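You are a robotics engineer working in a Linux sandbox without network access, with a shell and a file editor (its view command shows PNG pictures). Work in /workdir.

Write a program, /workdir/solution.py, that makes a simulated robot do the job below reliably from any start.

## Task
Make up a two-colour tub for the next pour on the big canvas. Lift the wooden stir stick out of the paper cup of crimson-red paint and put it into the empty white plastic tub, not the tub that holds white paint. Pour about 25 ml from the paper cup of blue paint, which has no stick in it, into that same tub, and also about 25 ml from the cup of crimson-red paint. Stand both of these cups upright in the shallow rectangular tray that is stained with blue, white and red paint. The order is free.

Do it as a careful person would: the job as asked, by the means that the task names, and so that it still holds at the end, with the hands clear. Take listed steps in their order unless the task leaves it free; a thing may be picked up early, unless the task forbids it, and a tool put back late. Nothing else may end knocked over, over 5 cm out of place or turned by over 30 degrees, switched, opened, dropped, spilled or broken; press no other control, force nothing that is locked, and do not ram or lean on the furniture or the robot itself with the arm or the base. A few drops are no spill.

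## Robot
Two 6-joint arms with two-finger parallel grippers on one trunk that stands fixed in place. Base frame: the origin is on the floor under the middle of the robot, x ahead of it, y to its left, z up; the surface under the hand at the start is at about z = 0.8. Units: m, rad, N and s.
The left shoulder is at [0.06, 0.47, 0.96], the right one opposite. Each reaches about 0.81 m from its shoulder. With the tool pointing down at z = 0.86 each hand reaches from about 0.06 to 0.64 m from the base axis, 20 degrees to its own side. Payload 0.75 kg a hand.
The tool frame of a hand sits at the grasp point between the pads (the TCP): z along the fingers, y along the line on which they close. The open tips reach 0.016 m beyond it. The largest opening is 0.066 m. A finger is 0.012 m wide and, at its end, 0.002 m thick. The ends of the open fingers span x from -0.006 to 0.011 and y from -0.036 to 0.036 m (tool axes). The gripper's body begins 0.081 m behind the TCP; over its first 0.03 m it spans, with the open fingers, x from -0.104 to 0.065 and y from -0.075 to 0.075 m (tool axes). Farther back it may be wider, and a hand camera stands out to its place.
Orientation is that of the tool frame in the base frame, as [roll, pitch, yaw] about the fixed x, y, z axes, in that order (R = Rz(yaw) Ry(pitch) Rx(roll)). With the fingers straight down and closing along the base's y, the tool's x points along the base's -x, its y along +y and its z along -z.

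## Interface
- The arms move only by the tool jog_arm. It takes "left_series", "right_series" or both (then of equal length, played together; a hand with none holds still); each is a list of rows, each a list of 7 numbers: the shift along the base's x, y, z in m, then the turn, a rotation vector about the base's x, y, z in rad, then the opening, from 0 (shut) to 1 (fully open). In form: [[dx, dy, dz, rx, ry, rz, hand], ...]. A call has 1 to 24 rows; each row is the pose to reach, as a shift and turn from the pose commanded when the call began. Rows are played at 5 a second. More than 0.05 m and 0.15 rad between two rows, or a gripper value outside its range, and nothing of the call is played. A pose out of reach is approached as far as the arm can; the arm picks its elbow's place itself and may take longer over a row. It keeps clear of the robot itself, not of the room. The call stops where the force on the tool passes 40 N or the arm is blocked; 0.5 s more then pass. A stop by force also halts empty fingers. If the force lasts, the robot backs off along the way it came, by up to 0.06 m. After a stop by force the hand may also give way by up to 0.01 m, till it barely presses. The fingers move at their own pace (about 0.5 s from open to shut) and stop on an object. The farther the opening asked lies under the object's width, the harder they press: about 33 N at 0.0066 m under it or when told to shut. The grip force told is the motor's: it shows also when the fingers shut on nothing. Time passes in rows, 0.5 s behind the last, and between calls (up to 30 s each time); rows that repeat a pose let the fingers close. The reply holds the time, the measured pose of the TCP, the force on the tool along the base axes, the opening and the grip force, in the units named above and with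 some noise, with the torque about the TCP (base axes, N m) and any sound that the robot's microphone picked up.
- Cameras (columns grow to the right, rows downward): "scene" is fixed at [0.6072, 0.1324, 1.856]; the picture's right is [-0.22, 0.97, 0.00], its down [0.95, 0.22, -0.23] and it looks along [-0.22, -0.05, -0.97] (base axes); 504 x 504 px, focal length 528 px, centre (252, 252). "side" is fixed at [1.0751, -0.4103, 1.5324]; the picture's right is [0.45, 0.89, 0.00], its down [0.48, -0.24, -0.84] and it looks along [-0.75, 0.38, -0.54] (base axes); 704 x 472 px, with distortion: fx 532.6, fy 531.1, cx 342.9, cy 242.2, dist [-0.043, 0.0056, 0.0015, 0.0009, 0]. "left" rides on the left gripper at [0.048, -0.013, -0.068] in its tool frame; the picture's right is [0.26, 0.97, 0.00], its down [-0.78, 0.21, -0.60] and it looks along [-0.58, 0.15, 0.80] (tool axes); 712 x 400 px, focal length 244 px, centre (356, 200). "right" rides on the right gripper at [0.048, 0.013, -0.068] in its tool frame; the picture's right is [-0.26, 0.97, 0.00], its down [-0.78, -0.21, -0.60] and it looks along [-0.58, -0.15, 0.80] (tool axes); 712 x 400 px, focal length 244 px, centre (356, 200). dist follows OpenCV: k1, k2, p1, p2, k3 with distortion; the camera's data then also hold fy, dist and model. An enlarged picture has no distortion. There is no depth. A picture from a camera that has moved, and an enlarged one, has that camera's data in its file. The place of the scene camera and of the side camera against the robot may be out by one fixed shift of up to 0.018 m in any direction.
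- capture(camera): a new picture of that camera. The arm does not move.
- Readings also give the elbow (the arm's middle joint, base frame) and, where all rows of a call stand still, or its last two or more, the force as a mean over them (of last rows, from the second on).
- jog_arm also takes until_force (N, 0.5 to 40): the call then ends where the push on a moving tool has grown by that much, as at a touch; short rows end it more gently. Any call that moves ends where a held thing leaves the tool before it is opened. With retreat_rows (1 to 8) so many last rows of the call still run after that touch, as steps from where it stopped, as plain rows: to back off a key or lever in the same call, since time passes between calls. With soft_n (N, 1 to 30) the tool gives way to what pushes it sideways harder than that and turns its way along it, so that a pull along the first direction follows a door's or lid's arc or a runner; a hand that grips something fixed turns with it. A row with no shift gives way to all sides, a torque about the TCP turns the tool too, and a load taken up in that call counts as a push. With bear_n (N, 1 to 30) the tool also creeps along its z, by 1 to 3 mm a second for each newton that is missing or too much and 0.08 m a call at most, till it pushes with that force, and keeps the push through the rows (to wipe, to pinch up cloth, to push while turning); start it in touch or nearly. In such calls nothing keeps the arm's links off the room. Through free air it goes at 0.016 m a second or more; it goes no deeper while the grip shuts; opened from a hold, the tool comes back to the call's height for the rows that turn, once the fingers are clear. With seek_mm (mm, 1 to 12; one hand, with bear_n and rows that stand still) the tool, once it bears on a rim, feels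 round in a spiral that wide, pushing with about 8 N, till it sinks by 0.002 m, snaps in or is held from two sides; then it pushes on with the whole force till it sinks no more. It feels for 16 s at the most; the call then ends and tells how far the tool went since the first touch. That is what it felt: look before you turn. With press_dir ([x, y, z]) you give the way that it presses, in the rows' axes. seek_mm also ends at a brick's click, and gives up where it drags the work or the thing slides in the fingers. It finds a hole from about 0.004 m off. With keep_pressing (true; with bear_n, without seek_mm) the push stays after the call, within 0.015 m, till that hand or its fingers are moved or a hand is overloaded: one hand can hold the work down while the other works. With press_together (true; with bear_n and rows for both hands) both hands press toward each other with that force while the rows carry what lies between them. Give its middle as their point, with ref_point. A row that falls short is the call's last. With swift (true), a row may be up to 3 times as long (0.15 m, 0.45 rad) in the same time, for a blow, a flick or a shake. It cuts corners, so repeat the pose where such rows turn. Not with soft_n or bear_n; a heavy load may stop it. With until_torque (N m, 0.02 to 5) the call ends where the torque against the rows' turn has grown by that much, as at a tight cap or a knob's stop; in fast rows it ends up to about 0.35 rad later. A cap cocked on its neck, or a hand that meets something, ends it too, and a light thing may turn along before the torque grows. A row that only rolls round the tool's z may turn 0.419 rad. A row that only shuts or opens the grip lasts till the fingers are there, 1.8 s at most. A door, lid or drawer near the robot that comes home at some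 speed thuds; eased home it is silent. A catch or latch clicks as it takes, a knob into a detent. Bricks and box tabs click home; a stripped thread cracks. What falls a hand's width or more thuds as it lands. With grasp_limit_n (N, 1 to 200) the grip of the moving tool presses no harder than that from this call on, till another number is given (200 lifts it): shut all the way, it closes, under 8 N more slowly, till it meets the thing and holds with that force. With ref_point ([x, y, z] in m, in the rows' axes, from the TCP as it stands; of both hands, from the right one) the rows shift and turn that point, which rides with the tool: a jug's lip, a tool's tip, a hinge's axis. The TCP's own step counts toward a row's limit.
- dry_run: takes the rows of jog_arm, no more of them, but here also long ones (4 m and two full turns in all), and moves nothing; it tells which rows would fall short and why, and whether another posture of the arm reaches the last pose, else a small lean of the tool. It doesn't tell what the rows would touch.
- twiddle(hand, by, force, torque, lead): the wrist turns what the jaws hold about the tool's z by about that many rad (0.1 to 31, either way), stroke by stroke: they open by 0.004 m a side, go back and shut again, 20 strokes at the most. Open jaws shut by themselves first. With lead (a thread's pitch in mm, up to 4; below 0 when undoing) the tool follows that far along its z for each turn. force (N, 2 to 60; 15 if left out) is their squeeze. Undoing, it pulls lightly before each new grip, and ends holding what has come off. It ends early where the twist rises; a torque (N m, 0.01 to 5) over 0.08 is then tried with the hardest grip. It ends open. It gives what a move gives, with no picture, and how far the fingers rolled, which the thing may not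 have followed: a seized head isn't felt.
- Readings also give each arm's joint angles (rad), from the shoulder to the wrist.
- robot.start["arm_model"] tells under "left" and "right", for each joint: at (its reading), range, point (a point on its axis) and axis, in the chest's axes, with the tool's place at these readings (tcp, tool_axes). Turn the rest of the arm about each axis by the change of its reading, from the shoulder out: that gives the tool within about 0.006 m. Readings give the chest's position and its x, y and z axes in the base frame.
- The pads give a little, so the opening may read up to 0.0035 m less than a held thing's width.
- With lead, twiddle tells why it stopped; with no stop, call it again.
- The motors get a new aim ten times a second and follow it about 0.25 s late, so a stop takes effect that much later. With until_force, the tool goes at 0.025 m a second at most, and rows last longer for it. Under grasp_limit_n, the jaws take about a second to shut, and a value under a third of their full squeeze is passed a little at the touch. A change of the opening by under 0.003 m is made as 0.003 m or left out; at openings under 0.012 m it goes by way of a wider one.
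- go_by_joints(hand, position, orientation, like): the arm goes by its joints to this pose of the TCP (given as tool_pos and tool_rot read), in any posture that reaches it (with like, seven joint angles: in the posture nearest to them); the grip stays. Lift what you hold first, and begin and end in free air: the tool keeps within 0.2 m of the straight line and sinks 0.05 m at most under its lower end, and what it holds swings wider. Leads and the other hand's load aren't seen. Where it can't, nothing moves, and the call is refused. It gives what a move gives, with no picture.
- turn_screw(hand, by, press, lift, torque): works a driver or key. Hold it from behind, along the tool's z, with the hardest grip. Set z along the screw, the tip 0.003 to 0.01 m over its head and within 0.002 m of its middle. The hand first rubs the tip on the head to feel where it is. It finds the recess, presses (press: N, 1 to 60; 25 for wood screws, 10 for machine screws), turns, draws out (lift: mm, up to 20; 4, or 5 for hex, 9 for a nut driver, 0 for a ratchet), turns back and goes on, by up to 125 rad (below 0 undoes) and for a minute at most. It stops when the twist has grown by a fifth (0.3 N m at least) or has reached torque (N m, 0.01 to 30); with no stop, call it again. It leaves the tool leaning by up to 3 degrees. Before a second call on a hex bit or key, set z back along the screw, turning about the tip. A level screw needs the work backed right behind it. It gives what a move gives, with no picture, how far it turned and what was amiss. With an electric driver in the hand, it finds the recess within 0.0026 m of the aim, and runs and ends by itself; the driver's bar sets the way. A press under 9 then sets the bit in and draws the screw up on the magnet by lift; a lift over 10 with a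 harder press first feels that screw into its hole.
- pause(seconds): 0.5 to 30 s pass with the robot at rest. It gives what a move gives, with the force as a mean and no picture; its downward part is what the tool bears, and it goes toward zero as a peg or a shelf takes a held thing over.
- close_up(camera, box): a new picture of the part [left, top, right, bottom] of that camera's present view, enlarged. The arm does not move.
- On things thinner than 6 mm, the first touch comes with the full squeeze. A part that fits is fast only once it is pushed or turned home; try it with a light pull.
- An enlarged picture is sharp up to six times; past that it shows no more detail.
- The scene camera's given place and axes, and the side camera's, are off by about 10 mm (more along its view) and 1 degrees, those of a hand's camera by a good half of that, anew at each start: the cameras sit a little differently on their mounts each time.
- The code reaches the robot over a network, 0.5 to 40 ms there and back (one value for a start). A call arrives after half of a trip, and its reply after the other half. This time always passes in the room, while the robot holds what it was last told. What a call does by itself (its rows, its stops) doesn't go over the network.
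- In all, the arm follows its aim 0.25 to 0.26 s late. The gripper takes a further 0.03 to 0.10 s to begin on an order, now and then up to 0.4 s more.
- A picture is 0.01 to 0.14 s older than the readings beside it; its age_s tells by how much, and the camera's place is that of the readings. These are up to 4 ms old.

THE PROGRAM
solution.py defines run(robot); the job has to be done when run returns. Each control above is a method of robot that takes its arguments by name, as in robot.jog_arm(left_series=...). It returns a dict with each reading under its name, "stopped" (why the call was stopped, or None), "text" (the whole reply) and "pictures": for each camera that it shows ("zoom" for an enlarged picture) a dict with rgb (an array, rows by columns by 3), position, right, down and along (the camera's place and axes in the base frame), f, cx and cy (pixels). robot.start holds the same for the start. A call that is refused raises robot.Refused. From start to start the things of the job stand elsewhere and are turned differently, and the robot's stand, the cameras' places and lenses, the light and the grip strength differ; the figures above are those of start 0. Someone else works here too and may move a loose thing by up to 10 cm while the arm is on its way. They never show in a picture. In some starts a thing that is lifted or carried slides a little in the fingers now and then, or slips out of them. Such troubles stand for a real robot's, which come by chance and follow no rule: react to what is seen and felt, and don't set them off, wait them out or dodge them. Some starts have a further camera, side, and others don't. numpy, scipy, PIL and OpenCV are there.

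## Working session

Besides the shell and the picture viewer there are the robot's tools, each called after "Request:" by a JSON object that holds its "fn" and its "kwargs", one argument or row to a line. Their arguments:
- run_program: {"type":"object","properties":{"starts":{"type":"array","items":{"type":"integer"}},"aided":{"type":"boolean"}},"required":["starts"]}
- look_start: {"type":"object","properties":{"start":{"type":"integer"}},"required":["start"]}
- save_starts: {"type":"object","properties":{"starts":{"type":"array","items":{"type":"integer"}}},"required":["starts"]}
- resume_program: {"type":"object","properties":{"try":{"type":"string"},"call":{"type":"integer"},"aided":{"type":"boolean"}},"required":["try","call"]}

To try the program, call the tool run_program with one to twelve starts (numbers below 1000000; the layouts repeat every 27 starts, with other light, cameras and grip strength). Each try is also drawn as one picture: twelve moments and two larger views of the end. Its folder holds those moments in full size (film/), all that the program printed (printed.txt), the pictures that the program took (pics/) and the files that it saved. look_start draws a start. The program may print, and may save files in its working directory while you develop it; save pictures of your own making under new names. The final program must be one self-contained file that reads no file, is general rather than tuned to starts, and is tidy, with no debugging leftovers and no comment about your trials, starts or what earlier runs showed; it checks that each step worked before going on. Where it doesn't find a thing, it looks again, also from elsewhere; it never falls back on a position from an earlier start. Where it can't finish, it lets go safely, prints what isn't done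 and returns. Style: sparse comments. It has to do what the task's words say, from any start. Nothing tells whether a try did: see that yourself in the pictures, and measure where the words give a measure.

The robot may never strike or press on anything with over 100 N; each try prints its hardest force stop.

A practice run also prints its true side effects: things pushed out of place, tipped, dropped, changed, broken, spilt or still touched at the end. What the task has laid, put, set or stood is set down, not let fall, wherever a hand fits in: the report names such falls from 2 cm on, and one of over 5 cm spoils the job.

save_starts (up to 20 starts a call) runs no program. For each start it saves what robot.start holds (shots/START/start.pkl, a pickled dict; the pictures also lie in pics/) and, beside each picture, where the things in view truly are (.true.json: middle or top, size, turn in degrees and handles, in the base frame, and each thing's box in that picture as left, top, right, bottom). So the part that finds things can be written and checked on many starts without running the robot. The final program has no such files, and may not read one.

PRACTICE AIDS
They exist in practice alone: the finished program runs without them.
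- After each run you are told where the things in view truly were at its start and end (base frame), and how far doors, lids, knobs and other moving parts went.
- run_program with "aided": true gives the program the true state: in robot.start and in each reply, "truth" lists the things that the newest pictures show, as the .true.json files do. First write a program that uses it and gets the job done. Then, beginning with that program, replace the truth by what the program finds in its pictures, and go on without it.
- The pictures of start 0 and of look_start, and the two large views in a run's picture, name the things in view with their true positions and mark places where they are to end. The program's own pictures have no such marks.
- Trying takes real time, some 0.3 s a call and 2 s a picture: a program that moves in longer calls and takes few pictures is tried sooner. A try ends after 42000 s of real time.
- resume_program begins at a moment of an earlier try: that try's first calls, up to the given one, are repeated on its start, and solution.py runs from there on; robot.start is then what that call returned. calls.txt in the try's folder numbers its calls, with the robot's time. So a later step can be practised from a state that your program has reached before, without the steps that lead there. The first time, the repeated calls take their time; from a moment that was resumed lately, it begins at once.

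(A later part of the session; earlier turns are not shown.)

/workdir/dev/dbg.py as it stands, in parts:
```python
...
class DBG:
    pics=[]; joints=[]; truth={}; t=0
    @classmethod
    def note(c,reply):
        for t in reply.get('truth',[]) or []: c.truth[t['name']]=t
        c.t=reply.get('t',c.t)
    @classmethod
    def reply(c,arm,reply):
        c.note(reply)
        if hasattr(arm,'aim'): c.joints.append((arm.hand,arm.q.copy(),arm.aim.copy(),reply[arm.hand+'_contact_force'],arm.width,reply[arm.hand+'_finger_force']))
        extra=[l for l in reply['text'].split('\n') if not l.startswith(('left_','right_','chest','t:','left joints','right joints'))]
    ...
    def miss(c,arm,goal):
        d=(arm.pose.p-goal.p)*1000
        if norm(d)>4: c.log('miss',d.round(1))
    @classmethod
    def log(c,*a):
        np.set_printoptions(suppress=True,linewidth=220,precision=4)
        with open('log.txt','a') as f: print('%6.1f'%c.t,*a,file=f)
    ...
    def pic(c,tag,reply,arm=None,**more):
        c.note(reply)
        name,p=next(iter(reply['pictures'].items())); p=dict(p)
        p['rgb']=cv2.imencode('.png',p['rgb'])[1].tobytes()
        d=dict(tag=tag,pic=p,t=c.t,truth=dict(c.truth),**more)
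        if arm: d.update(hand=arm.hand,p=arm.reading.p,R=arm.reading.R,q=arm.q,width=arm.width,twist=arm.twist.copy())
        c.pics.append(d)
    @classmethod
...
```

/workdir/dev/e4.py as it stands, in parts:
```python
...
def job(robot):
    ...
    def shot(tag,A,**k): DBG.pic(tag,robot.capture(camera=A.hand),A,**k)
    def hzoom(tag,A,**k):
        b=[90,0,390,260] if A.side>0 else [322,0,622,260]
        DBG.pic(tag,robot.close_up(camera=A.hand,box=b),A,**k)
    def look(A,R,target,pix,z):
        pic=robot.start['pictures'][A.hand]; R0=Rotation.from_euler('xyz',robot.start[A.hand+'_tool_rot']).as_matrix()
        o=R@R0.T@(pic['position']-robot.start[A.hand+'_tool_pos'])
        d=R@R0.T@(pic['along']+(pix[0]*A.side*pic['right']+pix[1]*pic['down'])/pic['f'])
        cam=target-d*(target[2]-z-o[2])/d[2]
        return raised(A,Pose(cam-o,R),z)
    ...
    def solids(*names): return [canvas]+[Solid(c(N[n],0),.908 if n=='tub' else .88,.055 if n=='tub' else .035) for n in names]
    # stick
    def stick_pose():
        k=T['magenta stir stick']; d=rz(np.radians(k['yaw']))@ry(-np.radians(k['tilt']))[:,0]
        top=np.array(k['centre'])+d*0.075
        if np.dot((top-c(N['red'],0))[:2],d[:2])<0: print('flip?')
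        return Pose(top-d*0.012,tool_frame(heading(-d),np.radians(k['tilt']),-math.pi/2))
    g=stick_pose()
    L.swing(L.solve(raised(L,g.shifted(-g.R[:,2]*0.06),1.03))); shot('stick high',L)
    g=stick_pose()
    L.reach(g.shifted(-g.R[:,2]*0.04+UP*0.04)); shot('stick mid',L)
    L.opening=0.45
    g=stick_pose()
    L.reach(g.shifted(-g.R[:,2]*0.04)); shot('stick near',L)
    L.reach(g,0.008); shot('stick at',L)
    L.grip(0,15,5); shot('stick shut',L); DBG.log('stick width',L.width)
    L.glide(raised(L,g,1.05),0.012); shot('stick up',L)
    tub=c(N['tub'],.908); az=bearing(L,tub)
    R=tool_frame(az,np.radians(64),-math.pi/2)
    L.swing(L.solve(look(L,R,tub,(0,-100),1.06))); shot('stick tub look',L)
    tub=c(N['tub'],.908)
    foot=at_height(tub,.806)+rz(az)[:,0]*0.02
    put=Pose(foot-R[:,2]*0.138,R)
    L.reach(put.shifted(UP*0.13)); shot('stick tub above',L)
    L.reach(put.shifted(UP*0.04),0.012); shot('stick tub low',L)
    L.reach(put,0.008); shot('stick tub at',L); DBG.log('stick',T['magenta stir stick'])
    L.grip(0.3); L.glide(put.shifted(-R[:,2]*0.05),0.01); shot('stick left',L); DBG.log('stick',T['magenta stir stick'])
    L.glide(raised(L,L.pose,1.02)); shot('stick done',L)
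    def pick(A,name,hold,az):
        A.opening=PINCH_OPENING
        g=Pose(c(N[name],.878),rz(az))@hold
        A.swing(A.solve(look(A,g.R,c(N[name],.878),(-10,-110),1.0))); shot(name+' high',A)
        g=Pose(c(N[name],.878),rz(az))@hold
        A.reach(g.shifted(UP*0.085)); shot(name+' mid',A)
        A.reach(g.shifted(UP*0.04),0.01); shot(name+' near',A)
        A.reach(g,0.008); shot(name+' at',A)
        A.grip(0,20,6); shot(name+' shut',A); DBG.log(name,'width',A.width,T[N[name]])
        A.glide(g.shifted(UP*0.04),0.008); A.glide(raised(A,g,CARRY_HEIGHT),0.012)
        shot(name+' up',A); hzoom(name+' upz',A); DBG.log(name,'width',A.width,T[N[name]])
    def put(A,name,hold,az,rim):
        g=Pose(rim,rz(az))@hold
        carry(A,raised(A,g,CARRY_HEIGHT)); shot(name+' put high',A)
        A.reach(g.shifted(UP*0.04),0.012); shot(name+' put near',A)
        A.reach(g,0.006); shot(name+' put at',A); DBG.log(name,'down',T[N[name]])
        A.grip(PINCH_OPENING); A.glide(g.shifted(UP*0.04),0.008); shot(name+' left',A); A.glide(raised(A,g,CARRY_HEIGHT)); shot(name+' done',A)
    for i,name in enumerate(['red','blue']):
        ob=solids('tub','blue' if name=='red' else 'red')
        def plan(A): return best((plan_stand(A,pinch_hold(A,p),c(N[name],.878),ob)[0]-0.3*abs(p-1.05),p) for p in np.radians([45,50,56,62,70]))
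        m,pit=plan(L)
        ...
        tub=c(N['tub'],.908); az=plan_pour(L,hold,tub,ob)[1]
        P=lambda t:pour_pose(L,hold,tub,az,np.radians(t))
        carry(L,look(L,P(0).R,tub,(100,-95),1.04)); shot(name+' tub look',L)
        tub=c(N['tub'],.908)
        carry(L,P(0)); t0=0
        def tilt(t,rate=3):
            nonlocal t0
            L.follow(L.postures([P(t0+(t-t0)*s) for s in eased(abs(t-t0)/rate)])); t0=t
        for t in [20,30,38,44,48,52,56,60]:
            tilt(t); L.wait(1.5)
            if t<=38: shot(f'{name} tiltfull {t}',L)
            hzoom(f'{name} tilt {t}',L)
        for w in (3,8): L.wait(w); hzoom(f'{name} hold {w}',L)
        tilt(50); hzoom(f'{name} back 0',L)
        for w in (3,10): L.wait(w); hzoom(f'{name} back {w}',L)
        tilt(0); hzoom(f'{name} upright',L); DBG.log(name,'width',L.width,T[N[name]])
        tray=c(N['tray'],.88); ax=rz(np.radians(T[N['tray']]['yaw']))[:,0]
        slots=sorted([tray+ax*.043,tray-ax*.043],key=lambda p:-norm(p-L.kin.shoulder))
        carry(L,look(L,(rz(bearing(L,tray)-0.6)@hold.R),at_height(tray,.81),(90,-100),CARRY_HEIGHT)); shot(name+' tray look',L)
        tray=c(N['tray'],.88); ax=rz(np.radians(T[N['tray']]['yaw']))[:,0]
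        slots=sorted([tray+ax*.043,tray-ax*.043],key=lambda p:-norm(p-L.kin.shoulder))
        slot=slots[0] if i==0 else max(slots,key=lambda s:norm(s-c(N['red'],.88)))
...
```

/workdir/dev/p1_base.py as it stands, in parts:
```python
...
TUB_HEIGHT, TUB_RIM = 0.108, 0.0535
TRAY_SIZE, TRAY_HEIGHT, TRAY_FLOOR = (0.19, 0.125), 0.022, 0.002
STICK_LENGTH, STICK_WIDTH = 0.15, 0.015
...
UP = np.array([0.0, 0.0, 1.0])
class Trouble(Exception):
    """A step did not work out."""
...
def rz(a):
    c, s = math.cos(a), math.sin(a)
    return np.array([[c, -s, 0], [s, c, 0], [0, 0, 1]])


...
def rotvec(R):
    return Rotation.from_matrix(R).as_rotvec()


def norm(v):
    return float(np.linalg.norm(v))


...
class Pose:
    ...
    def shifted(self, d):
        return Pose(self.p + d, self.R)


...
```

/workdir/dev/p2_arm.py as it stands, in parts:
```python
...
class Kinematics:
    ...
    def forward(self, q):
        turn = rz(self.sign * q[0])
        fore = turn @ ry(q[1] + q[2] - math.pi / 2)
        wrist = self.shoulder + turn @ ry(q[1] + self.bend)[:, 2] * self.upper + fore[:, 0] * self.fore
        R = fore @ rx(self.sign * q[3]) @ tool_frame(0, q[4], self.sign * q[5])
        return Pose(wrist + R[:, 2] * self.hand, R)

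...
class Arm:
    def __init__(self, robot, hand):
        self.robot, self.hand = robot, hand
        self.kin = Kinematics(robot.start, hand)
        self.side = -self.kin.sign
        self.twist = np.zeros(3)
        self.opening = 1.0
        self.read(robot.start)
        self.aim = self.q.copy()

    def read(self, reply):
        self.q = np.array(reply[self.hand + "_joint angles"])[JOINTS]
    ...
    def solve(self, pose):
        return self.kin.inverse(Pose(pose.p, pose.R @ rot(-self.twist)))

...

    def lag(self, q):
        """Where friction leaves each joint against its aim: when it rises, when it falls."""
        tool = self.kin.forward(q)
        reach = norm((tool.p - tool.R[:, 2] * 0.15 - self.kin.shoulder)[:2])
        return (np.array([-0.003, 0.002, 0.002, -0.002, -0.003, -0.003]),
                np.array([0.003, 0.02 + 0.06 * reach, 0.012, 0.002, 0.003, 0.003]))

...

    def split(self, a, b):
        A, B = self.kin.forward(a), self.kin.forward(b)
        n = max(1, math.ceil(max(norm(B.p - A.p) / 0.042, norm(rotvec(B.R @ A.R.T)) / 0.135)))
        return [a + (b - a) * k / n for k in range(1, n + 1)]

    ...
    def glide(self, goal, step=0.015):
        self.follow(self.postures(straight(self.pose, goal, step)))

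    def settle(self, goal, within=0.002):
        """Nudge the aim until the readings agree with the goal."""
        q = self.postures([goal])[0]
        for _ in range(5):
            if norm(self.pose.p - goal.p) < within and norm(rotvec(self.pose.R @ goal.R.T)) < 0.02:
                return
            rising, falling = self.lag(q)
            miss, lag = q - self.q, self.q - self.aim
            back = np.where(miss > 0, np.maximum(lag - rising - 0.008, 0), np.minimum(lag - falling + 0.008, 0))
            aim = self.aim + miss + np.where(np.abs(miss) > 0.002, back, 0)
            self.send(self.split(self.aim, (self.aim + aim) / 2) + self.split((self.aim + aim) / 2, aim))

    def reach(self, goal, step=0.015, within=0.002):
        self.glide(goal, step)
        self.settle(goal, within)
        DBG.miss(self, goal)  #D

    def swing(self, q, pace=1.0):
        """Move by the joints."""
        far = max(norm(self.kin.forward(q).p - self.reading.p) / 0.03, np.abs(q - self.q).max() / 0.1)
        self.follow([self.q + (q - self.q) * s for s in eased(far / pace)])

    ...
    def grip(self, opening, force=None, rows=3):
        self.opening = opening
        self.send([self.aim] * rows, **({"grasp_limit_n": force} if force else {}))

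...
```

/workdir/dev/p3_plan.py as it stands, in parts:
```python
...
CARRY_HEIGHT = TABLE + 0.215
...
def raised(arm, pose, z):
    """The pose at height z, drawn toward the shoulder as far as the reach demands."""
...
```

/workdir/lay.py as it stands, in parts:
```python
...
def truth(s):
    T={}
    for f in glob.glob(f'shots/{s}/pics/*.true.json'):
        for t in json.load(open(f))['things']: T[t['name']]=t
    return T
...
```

View /workdir/m1.png

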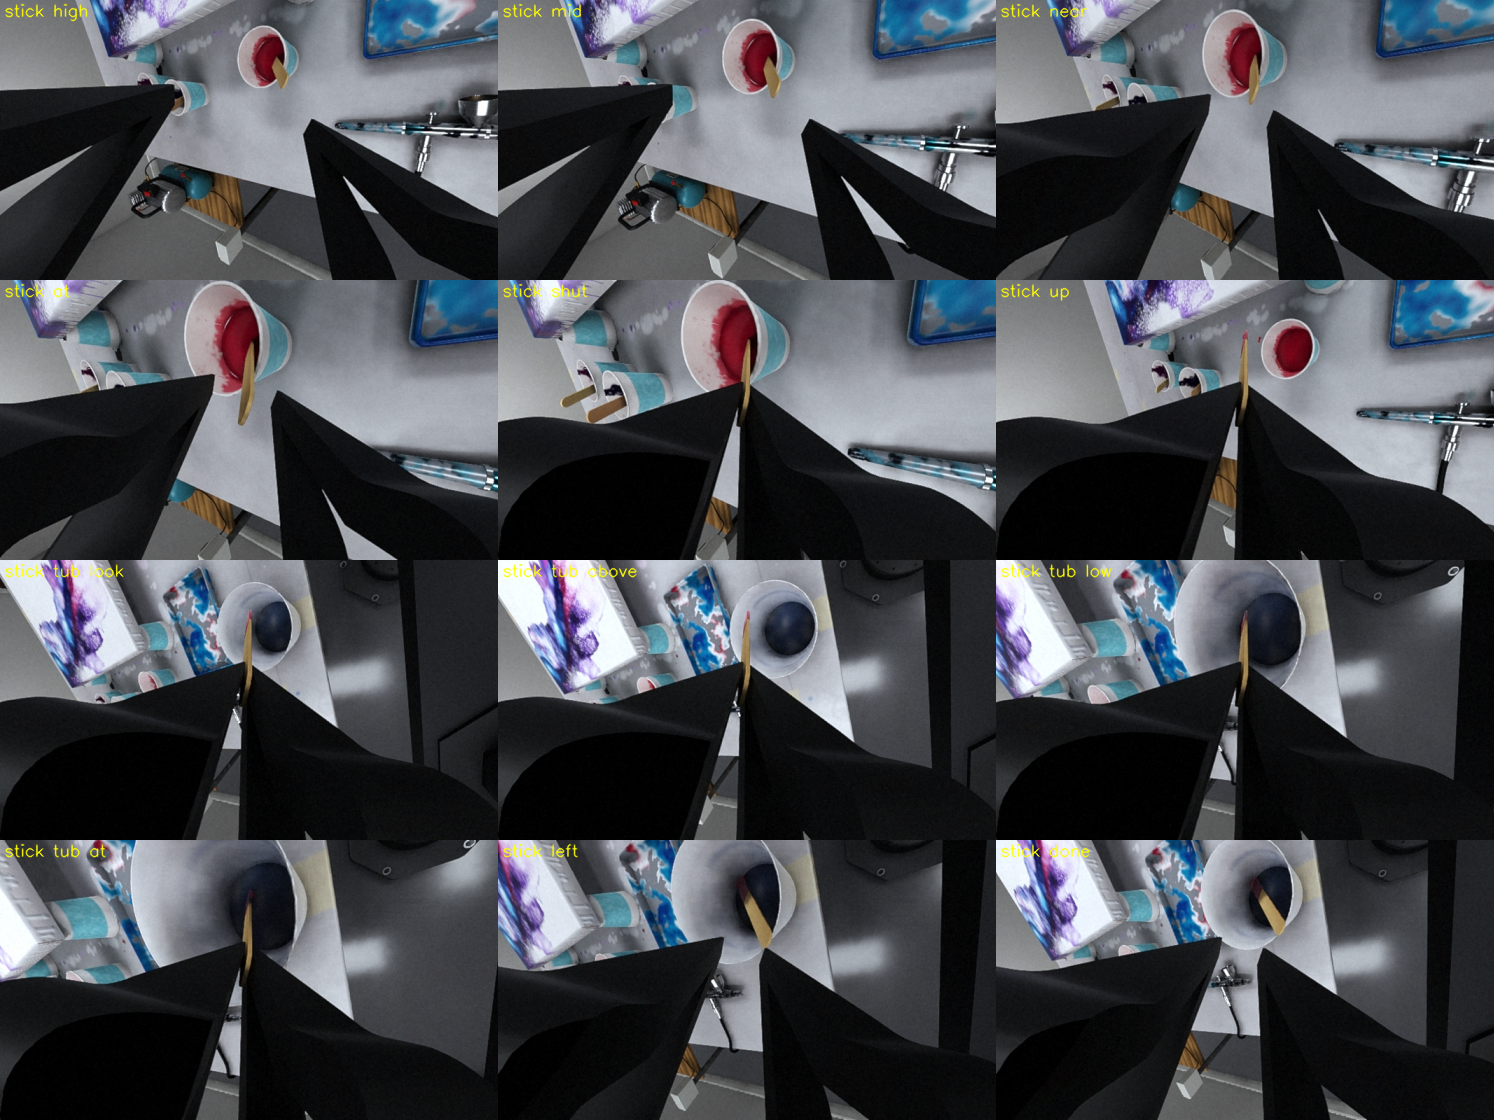

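View /workdir/m2.png

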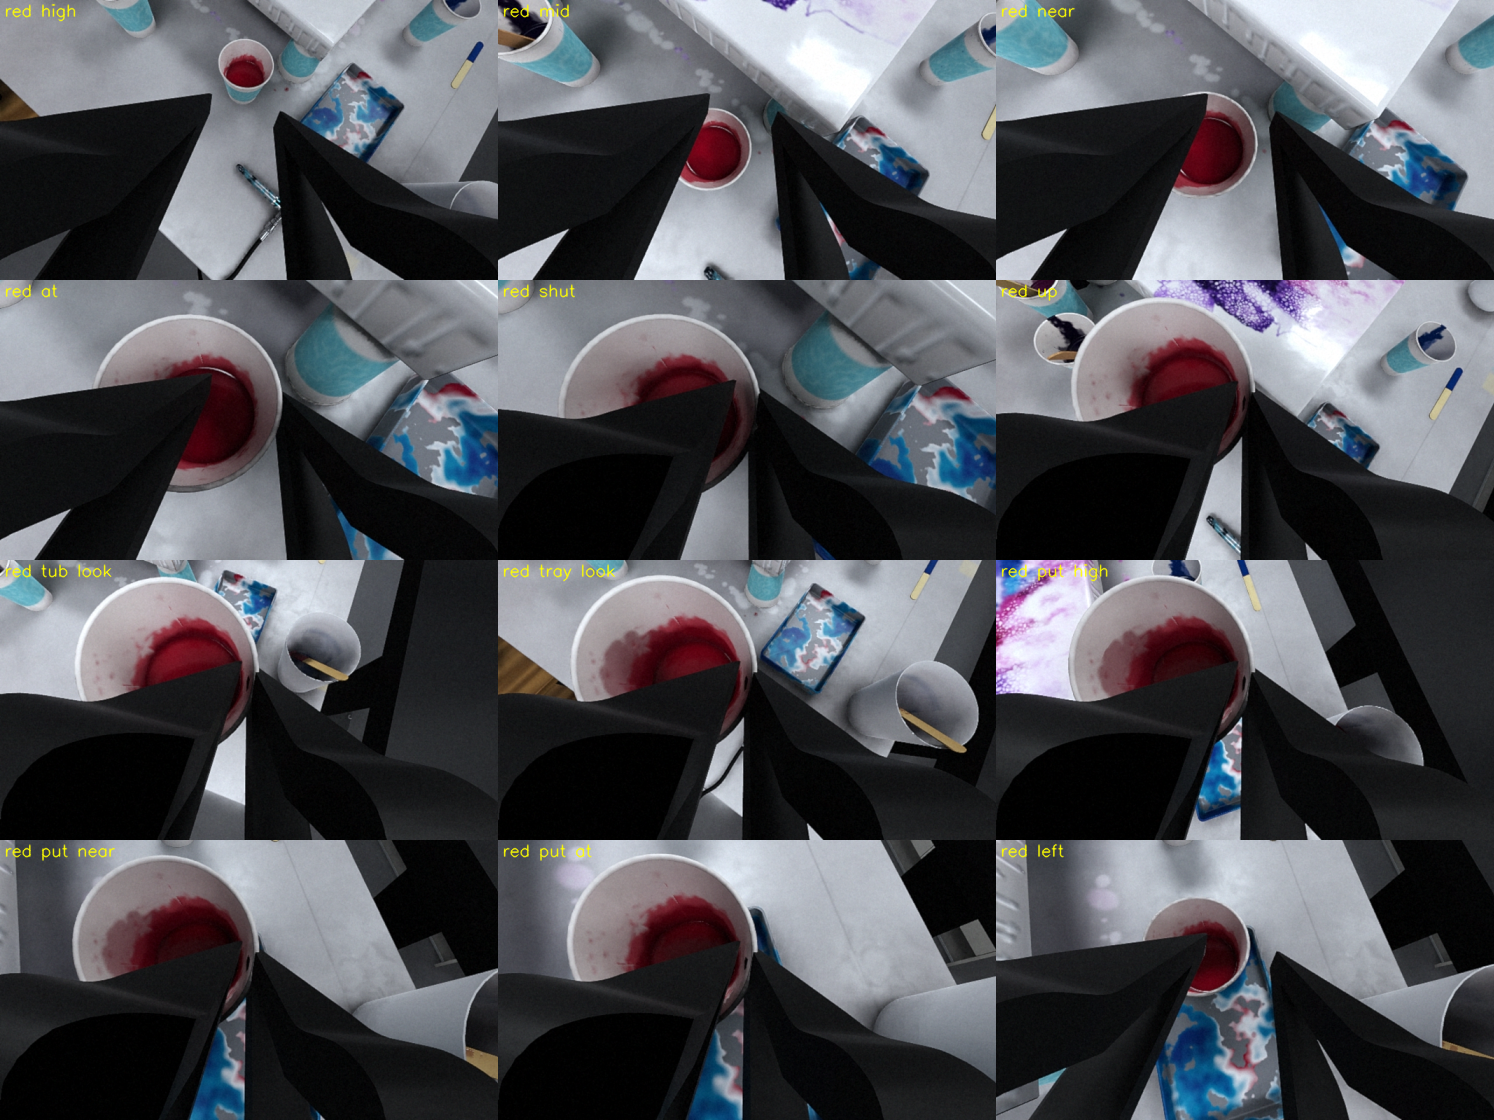

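```bash
cd /workdir && python3 - <<'E'
import re
s=open('dev/p2_arm.py').read()
a=s.index('    def lag(self, q):'); b=s.index('    def split(self, a, b):')
s=s[:a]+'''    def band(self, q):
        """How far each joint's aim must turn back before friction lets the joint follow."""
        tool = self.kin.forward(q)
        reach = norm((tool.p - tool.R[:, 2] * 0.15 - self.kin.shoulder)[:2])
        return self.friction * np.array([0.005, 0.012 + 0.055 * reach, 0.013, 0.004, 0.005, 0.005])

    def send(self, aims, **options):
        origin, band = self.kin.forward(self.aim), self.band(aims[-1])
        rows, play = [], self.play
        for last, aim in zip([self.aim] + aims, aims):
            pose = self.kin.forward(aim)
            rows.append([*(pose.p - origin.p).tolist(), *rotvec(pose.R @ origin.R.T).tolist(), self.opening])
            play = np.clip(play - (aim - last), 0, self.band(aim))
        change = aims[-1] - self.aim
        expected = self.q + change + play - self.play
        reply = self.robot.jog_arm(**{self.hand + "_series": rows}, **options)
        self.read(reply)
        if reply["stopped"]:
            self.aim, self.play = self.q.copy(), band / 2
            raise Trouble(f"the {self.hand} arm was stopped: {reply['stopped']}")
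        for joint in (1, 2):
            crossed = (play - self.play)[joint] / band[joint]
            if abs(crossed) > 0.7 and np.abs(change).max() < 0.25:
                surprise = (self.q - expected)[joint] * np.sign(crossed) / band[joint]
                self.friction[joint] = np.clip(self.friction[joint] * (1 + 0.6 * surprise), 0.5, 2)
        self.aim, self.play = aims[-1], play

    def follow(self, path):
        """Play joint postures, leading each joint across its friction band."""
        offset = self.q - self.aim - self.play
        play, last, aims = self.play, self.q, [self.aim]
        for i, q in enumerate(path):
            ahead = path[min(i + 2, len(path) - 1)] - last
            goal = np.where(ahead > 0.002, 0, np.where(ahead < -0.002, self.band(q), play))
            play = goal if i == len(path) - 1 else play + np.clip(goal - play, -0.025, 0.025)
            last = q
            aims += self.split(aims[-1], q - offset - play)
        rows = aims[1:]
        for part in np.array_split(np.array(rows), math.ceil(len(rows) / 24)):
            self.send(list(part))

'''+s[b:]
a=s.index('        for _ in range(5):\n            if norm(self.pose.p'); b=s.index('    def reach(')
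s=s[:a]+'''        for _ in range(6):
            if norm(self.pose.p - goal.p) < within and norm(rotvec(self.pose.R @ goal.R.T)) < 0.025:
                return
            self.follow([(self.q + q) / 2, q])

'''+s[b:]
s=s.replace('''        self.aim = self.q.copy()

    def read''','''        self.friction = np.ones(6)
        self.aim, self.play = self.q.copy(), self.band(self.q) / 2

    def read''')
open('dev/p2_arm.py','w').write(s)

s=open('dev/dbg.py').read()
s=s.replace('''        for t in reply.get('truth',[]) or []: c.truth[t['name']]=t
        c.t=reply.get('t',c.t)''','''        c.t=reply.get('t',c.t)
        for t in reply.get('truth',[]) or []:
            o=c.truth.get(t['name'])
            if o and t['name']!=c.held and np.linalg.norm(np.array(o['centre'])-t['centre'])>0.008: c.log('MOVED',t['name'],o['centre'],o['yaw'],'->',t['centre'],t['yaw'],t.get('tilt'),c.stage)
            c.truth[t['name']]=t''').replace("truth={}; t=0","truth={}; t=0; held=None; stage=''").replace("        c.pics.append(d)","        c.pics.append(d); c.stage=tag")
s=s.replace("if norm(d)>4: c.log('miss',d.round(1))","if norm(d)>4: c.log('miss',d.round(1),arm.friction[1:3])")
open('dev/dbg.py','w').write(s)

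s=open('dev/p1_base.py').read()
s=s.replace("(0.19, 0.125), 0.022, 0.002","(0.19, 0.125), 0.022, 0.004")
open('dev/p1_base.py','w').write(s)

s=open('dev/e4.py').read()
s=s.replace('''    L.swing(L.solve(raised(L,g.shifted(-g.R[:,2]*0.06),1.03))); shot('stick high',L)
    g=stick_pose()
    L.reach(g.shifted(-g.R[:,2]*0.04+UP*0.04)); shot('stick mid',L)
    L.opening=0.45
    g=stick_pose()
    L.reach(g.shifted(-g.R[:,2]*0.04)); shot('stick near',L)
    L.reach(g,0.008); shot('stick at',L)
''','''    L.opening=0.45
    L.swing(L.solve(raised(L,g.shifted(-g.R[:,2]*0.06),1.03))); shot('stick high',L)
    g=stick_pose()
    L.reach(g.shifted(-g.R[:,2]*0.04)); shot('stick near',L)
    g=stick_pose()
    L.reach(g,0.008); shot('stick at',L); DBG.held='magenta stir stick'
''')
s=s.replace('''shot('stick up',L)''','''shot('stick up',L); DBG.log('stick',L.width,T['magenta stir stick'])''')
s=s.replace("    L.reach(put.shifted(UP*0.04),0.012); shot('stick tub low',L)\n","")
s=s.replace('''        A.swing(A.solve(look(A,g.R,c(N[name],.878),(-10,-110),1.0))); shot(name+' high',A)
        g=Pose(c(N[name],.878),rz(az))@hold
        A.reach(g.shifted(UP*0.085)); shot(name+' mid',A)
        A.reach(g.shifted(UP*0.04),0.01); shot(name+' near',A)
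        A.reach(g,0.008); shot(name+' at',A)
''','''        A.swing(A.solve(raised(A,g.shifted(-g.R[:,2]*0.09),1.0))); shot(name+' high',A)
        g=Pose(c(N[name],.878),rz(az))@hold
        A.reach(g.shifted(-g.R[:,2]*0.045),0.01); shot(name+' near',A)
        g=Pose(c(N[name],.878),rz(az))@hold
        A.reach(g,0.008); shot(name+' at',A); DBG.held=N[name]
''')
s=s.replace("A.grip(0,20,6); shot(name+' shut',A); DBG.log(name,'width',A.width,T[N[name]])","A.grip(0,20,6); hzoom(name+' shut',A); DBG.log(name,'shut',A.width,T[N[name]])")
s=s.replace("shot(name+' up',A); hzoom(name+' upz',A); DBG.log(name,'width',A.width,T[N[name]])","hzoom(name+' upz',A); DBG.log(name,'up',A.width,T[N[name]])")
s=s.replace("        A.reach(g.shifted(UP*0.04),0.012); shot(name+' put near',A)\n","        A.reach(g.shifted(UP*0.04),0.012)\n")
s=s.replace("A.glide(g.shifted(UP*0.04),0.008); shot(name+' left',A); A.glide(raised(A,g,CARRY_HEIGHT)); shot(name+' done',A)","A.glide(g.shifted(-g.R[:,2]*0.045),0.008); shot(name+' left',A); A.glide(raised(A,A.pose,CARRY_HEIGHT)); shot(name+' done',A); DBG.held=None")
s=s.replace("-0.3*abs(p-1.05),p) for p in np.radians([45,50,56,62,70]))","-1.0*abs(p-1.05),p) for p in np.radians([45,50,55,60,66]))")
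s=s.replace("[20,30,38,44,48,52,56,60]","[25,35,42,47,52,56,60]").replace("if t<=38: shot(f'{name} tiltfull {t}',L)","if t in (35,47): shot(f'{name} tiltfull {t}',L)\n            if t==35: DBG.pic('scene pour '+name,robot.capture(camera='scene'))")
s=s.replace("tilt(50); hzoom(f'{name} back 0',L)","tilt(47)")
open('dev/e5.py','w').write(s)
E
cat dev/p1_base.py dev/dbg.py dev/p2_arm.py dev/p3_plan.py dev/e5.py > solution.py; python3 -c "import solution"
```

```text
(no output)
```

Request:
{"fn": "run_program", "kwargs": {
  "starts": [1,3,5,6],
  "aided": true
}}

```text
start 1: the program ran to its end; ended at 309 s after 198 calls; force stops 1, the hardest at 40 N; side effects: magenta cup tipped; blue cup is still touched; picture: runs/010_start1/film.png
truly, at the start (base frame, m): magenta stir stick middle [0.675, 0.238, 0.867], turned 148.0 degrees; used mixing tub middle [0.363, 0.124, 0.854], turned 66.0 degrees; blue paint cup middle [0.397, -0.014, 0.839], turned 158.0 degrees; drip tray middle [0.52, 0.15, 0.811], turned 90.0 degrees; magenta paint cup middle [0.693, 0.227, 0.839], turned 90.0 degrees; blue stir stick middle [0.39, -0.15, 0.801], turned 90.0 degrees; airbrush trigger middle [0.512, 0.315, 0.811], slid to -0.0 (shut 0.0, open 0.003); airbrush middle [0.522, 0.342, 0.808], turned 179.0 degrees
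truly, at the end (base frame, m): magenta stir stick middle [0.358, 0.132, 0.861], turned 130.0 degrees; used mixing tub middle [0.363, 0.124, 0.854], turned 66.0 degrees; blue paint cup middle [0.517, 0.175, 0.845], turned 106.0 degrees; drip tray middle [0.527, 0.135, 0.811], turned 90.0 degrees; magenta paint cup middle [0.535, 0.095, 0.834], turned -20.0 degrees; airbrush trigger middle [0.512, 0.315, 0.811], slid to -0.0 (shut 0.0, open 0.003); airbrush middle [0.522, 0.342, 0.808], turned 179.0 degrees; upturned paper cup middle [0.654, 0.122, 0.839], turned -50.0 degrees; white stir stick middle [0.427, -0.441, 0.861], turned 109.0 degrees; white paint tub middle [0.43, -0.45, 0.854], turned 90.0 degrees; blue stir stick middle [0.39, -0.15, 0.801], turned 90.0 degrees; white paint bottle cap middle [0.368, -0.87, 0.951], turned 130.0 degrees; white paint bottle middle [0.368, -0.87, 0.878], turned 130.0 degrees
truly, parts that move: airbrush trigger slides from 0 (shut) to 3 (open) mm: -0 at the start, -0 to -0 on the way, -0 at the end
TROUBLE the left arm was stopped: stopped in row 2 (left hand): the force on the tool passed its limit at 40 N (the readings are from after the stop); the commanded pose is now the measured one

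start 3: the program ran to its end; ended at 280 s after 185 calls; force stops 0; side effects: none; picture: runs/010_start3/film.png
truly, at the start (base frame, m): magenta stir stick middle [0.675, 0.238, 0.867], turned 148.0 degrees; used mixing tub middle [0.341, 0.05, 0.854], turned -179.0 degrees; blue paint cup middle [0.516, -0.021, 0.839], turned 10.0 degrees; drip tray middle [0.52, 0.15, 0.811], turned 90.0 degrees; magenta paint cup middle [0.693, 0.227, 0.839], turned 90.0 degrees; blue stir stick middle [0.39, -0.15, 0.801], turned 90.0 degrees; airbrush trigger middle [0.512, 0.315, 0.811], slid to -0.0 (shut 0.0, open 0.003); airbrush middle [0.522, 0.342, 0.808], turned 179.0 degrees; upturned paper cup middle [0.654, 0.122, 0.839], turned -50.0 degrees
truly, at the end (base frame, m): magenta stir stick middle [0.336, 0.058, 0.861], turned 112.0 degrees; used mixing tub middle [0.341, 0.05, 0.854], turned -179.0 degrees; blue paint cup middle [0.526, 0.191, 0.843], turned -32.0 degrees; drip tray middle [0.522, 0.148, 0.811], turned 90.0 degrees; magenta paint cup middle [0.526, 0.106, 0.843], turned 65.0 degrees; white stir stick middle [0.427, -0.441, 0.861], turned 109.0 degrees; white paint tub middle [0.43, -0.45, 0.854], turned 90.0 degrees; white paint bottle cap middle [0.368, -0.87, 0.951], turned 130.0 degrees; white paint bottle middle [0.368, -0.87, 0.878], turned 130.0 degrees
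truly, parts that move: airbrush trigger slides from 0 (shut) to 3 (open) mm: -0 at the start, -0 to -0 on the way, -0 at the end

start 5: the program ran to its end; ended at 305 s after 192 calls; force stops 0; side effects: magenta cup tipped; blue cup is still touched; picture: runs/010_start5/film.png
truly, at the start (base frame, m): magenta stir stick middle [0.675, 0.188, 0.867], turned 148.0 degrees; used mixing tub middle [0.349, 0.062, 0.854], turned 168.0 degrees; blue paint cup middle [0.536, -0.097, 0.839], turned -114.0 degrees; drip tray middle [0.52, 0.1, 0.811], turned 90.0 degrees; magenta paint cup middle [0.693, 0.177, 0.839], turned 90.0 degrees; blue stir stick middle [0.39, -0.2, 0.801], turned 90.0 degrees; airbrush trigger middle [0.512, 0.265, 0.811], slid to -0.0 (shut 0.0, open 0.003); airbrush middle [0.522, 0.292, 0.808], turned 179.0 degrees
truly, at the end (base frame, m): magenta stir stick middle [0.343, 0.069, 0.861], turned 124.0 degrees; used mixing tub middle [0.349, 0.062, 0.854], turned 168.0 degrees; blue paint cup middle [0.512, 0.117, 0.851], turned -170.0 degrees; drip tray middle [0.524, 0.09, 0.811], turned 90.0 degrees; magenta paint cup middle [0.533, 0.042, 0.833], turned 8.0 degrees; airbrush trigger middle [0.512, 0.265, 0.811], slid to -0.0 (shut 0.0, open 0.003); airbrush middle [0.522, 0.292, 0.808], turned 179.0 degrees; upturned paper cup middle [0.654, 0.072, 0.839], turned -50.0 degrees; white paint tub middle [0.43, -0.5, 0.854], turned 90.0 degrees; violet stir stick middle [0.884, 0.218, 0.867], turned 167.0 degrees; blue stir stick middle [0.39, -0.2, 0.801], turned 90.0 degrees; violet paint cup middle [0.905, 0.213, 0.839], turned 90.0 degrees; white paint bottle cap middle [0.368, -0.92, 0.951], turned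 130.0 degrees
truly, parts that move: airbrush trigger slides from 0 (shut) to 3 (open) mm: -0 at the start, -0 to -0 on the way, -0 at the end
TROUBLE the left arm was stopped: stopped in row 10 (left hand): the held thing left the tool; the commanded pose is now the measured one

start 6: the program ran to its end; ended at 234 s after 153 calls; force stops 0; side effects: magenta cup tipped; blue cup was dropped, not set down; picture: runs/010_start6/film.png
truly, at the start (base frame, m): magenta stir stick middle [0.675, 0.238, 0.867], turned 148.0 degrees; used mixing tub middle [0.345, 0.098, 0.854], turned -56.0 degrees; blue paint cup middle [0.547, -0.147, 0.839], turned 115.0 degrees; drip tray middle [0.52, 0.15, 0.811], turned 90.0 degrees; magenta paint cup middle [0.693, 0.227, 0.839], turned 90.0 degrees; blue stir stick middle [0.39, -0.15, 0.801], turned 90.0 degrees
truly, at the end (base frame, m): magenta stir stick middle [0.344, 0.109, 0.862], turned 121.0 degrees; used mixing tub middle [0.345, 0.098, 0.854], turned -56.0 degrees; blue paint cup middle [0.32, -0.078, 0.839], turned 123.0 degrees; drip tray middle [0.525, 0.147, 0.811], turned 90.0 degrees; magenta paint cup middle [0.509, 0.137, 0.834], turned 11.0 degrees; blue stir stick middle [0.39, -0.15, 0.801], turned 90.0 degrees; white paint tub middle [0.43, -0.45, 0.854], turned 90.0 degrees; white paint bottle cap middle [0.368, -0.87, 0.951], turned 130.0 degrees; upturned paper cup middle [0.654, 0.122, 0.839], turned -50.0 degrees; white paint bottle middle [0.368, -0.87, 0.878], turned 130.0 degrees
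truly, parts that move: airbrush trigger slides from 0 (shut) to 3 (open) mm: -0 at the start, -0 to -0 on the way, -0 at the end
TROUBLE the left arm was stopped: stopped in row 10 (left hand): the held thing left the tool; the commanded pose is now the measured one
```

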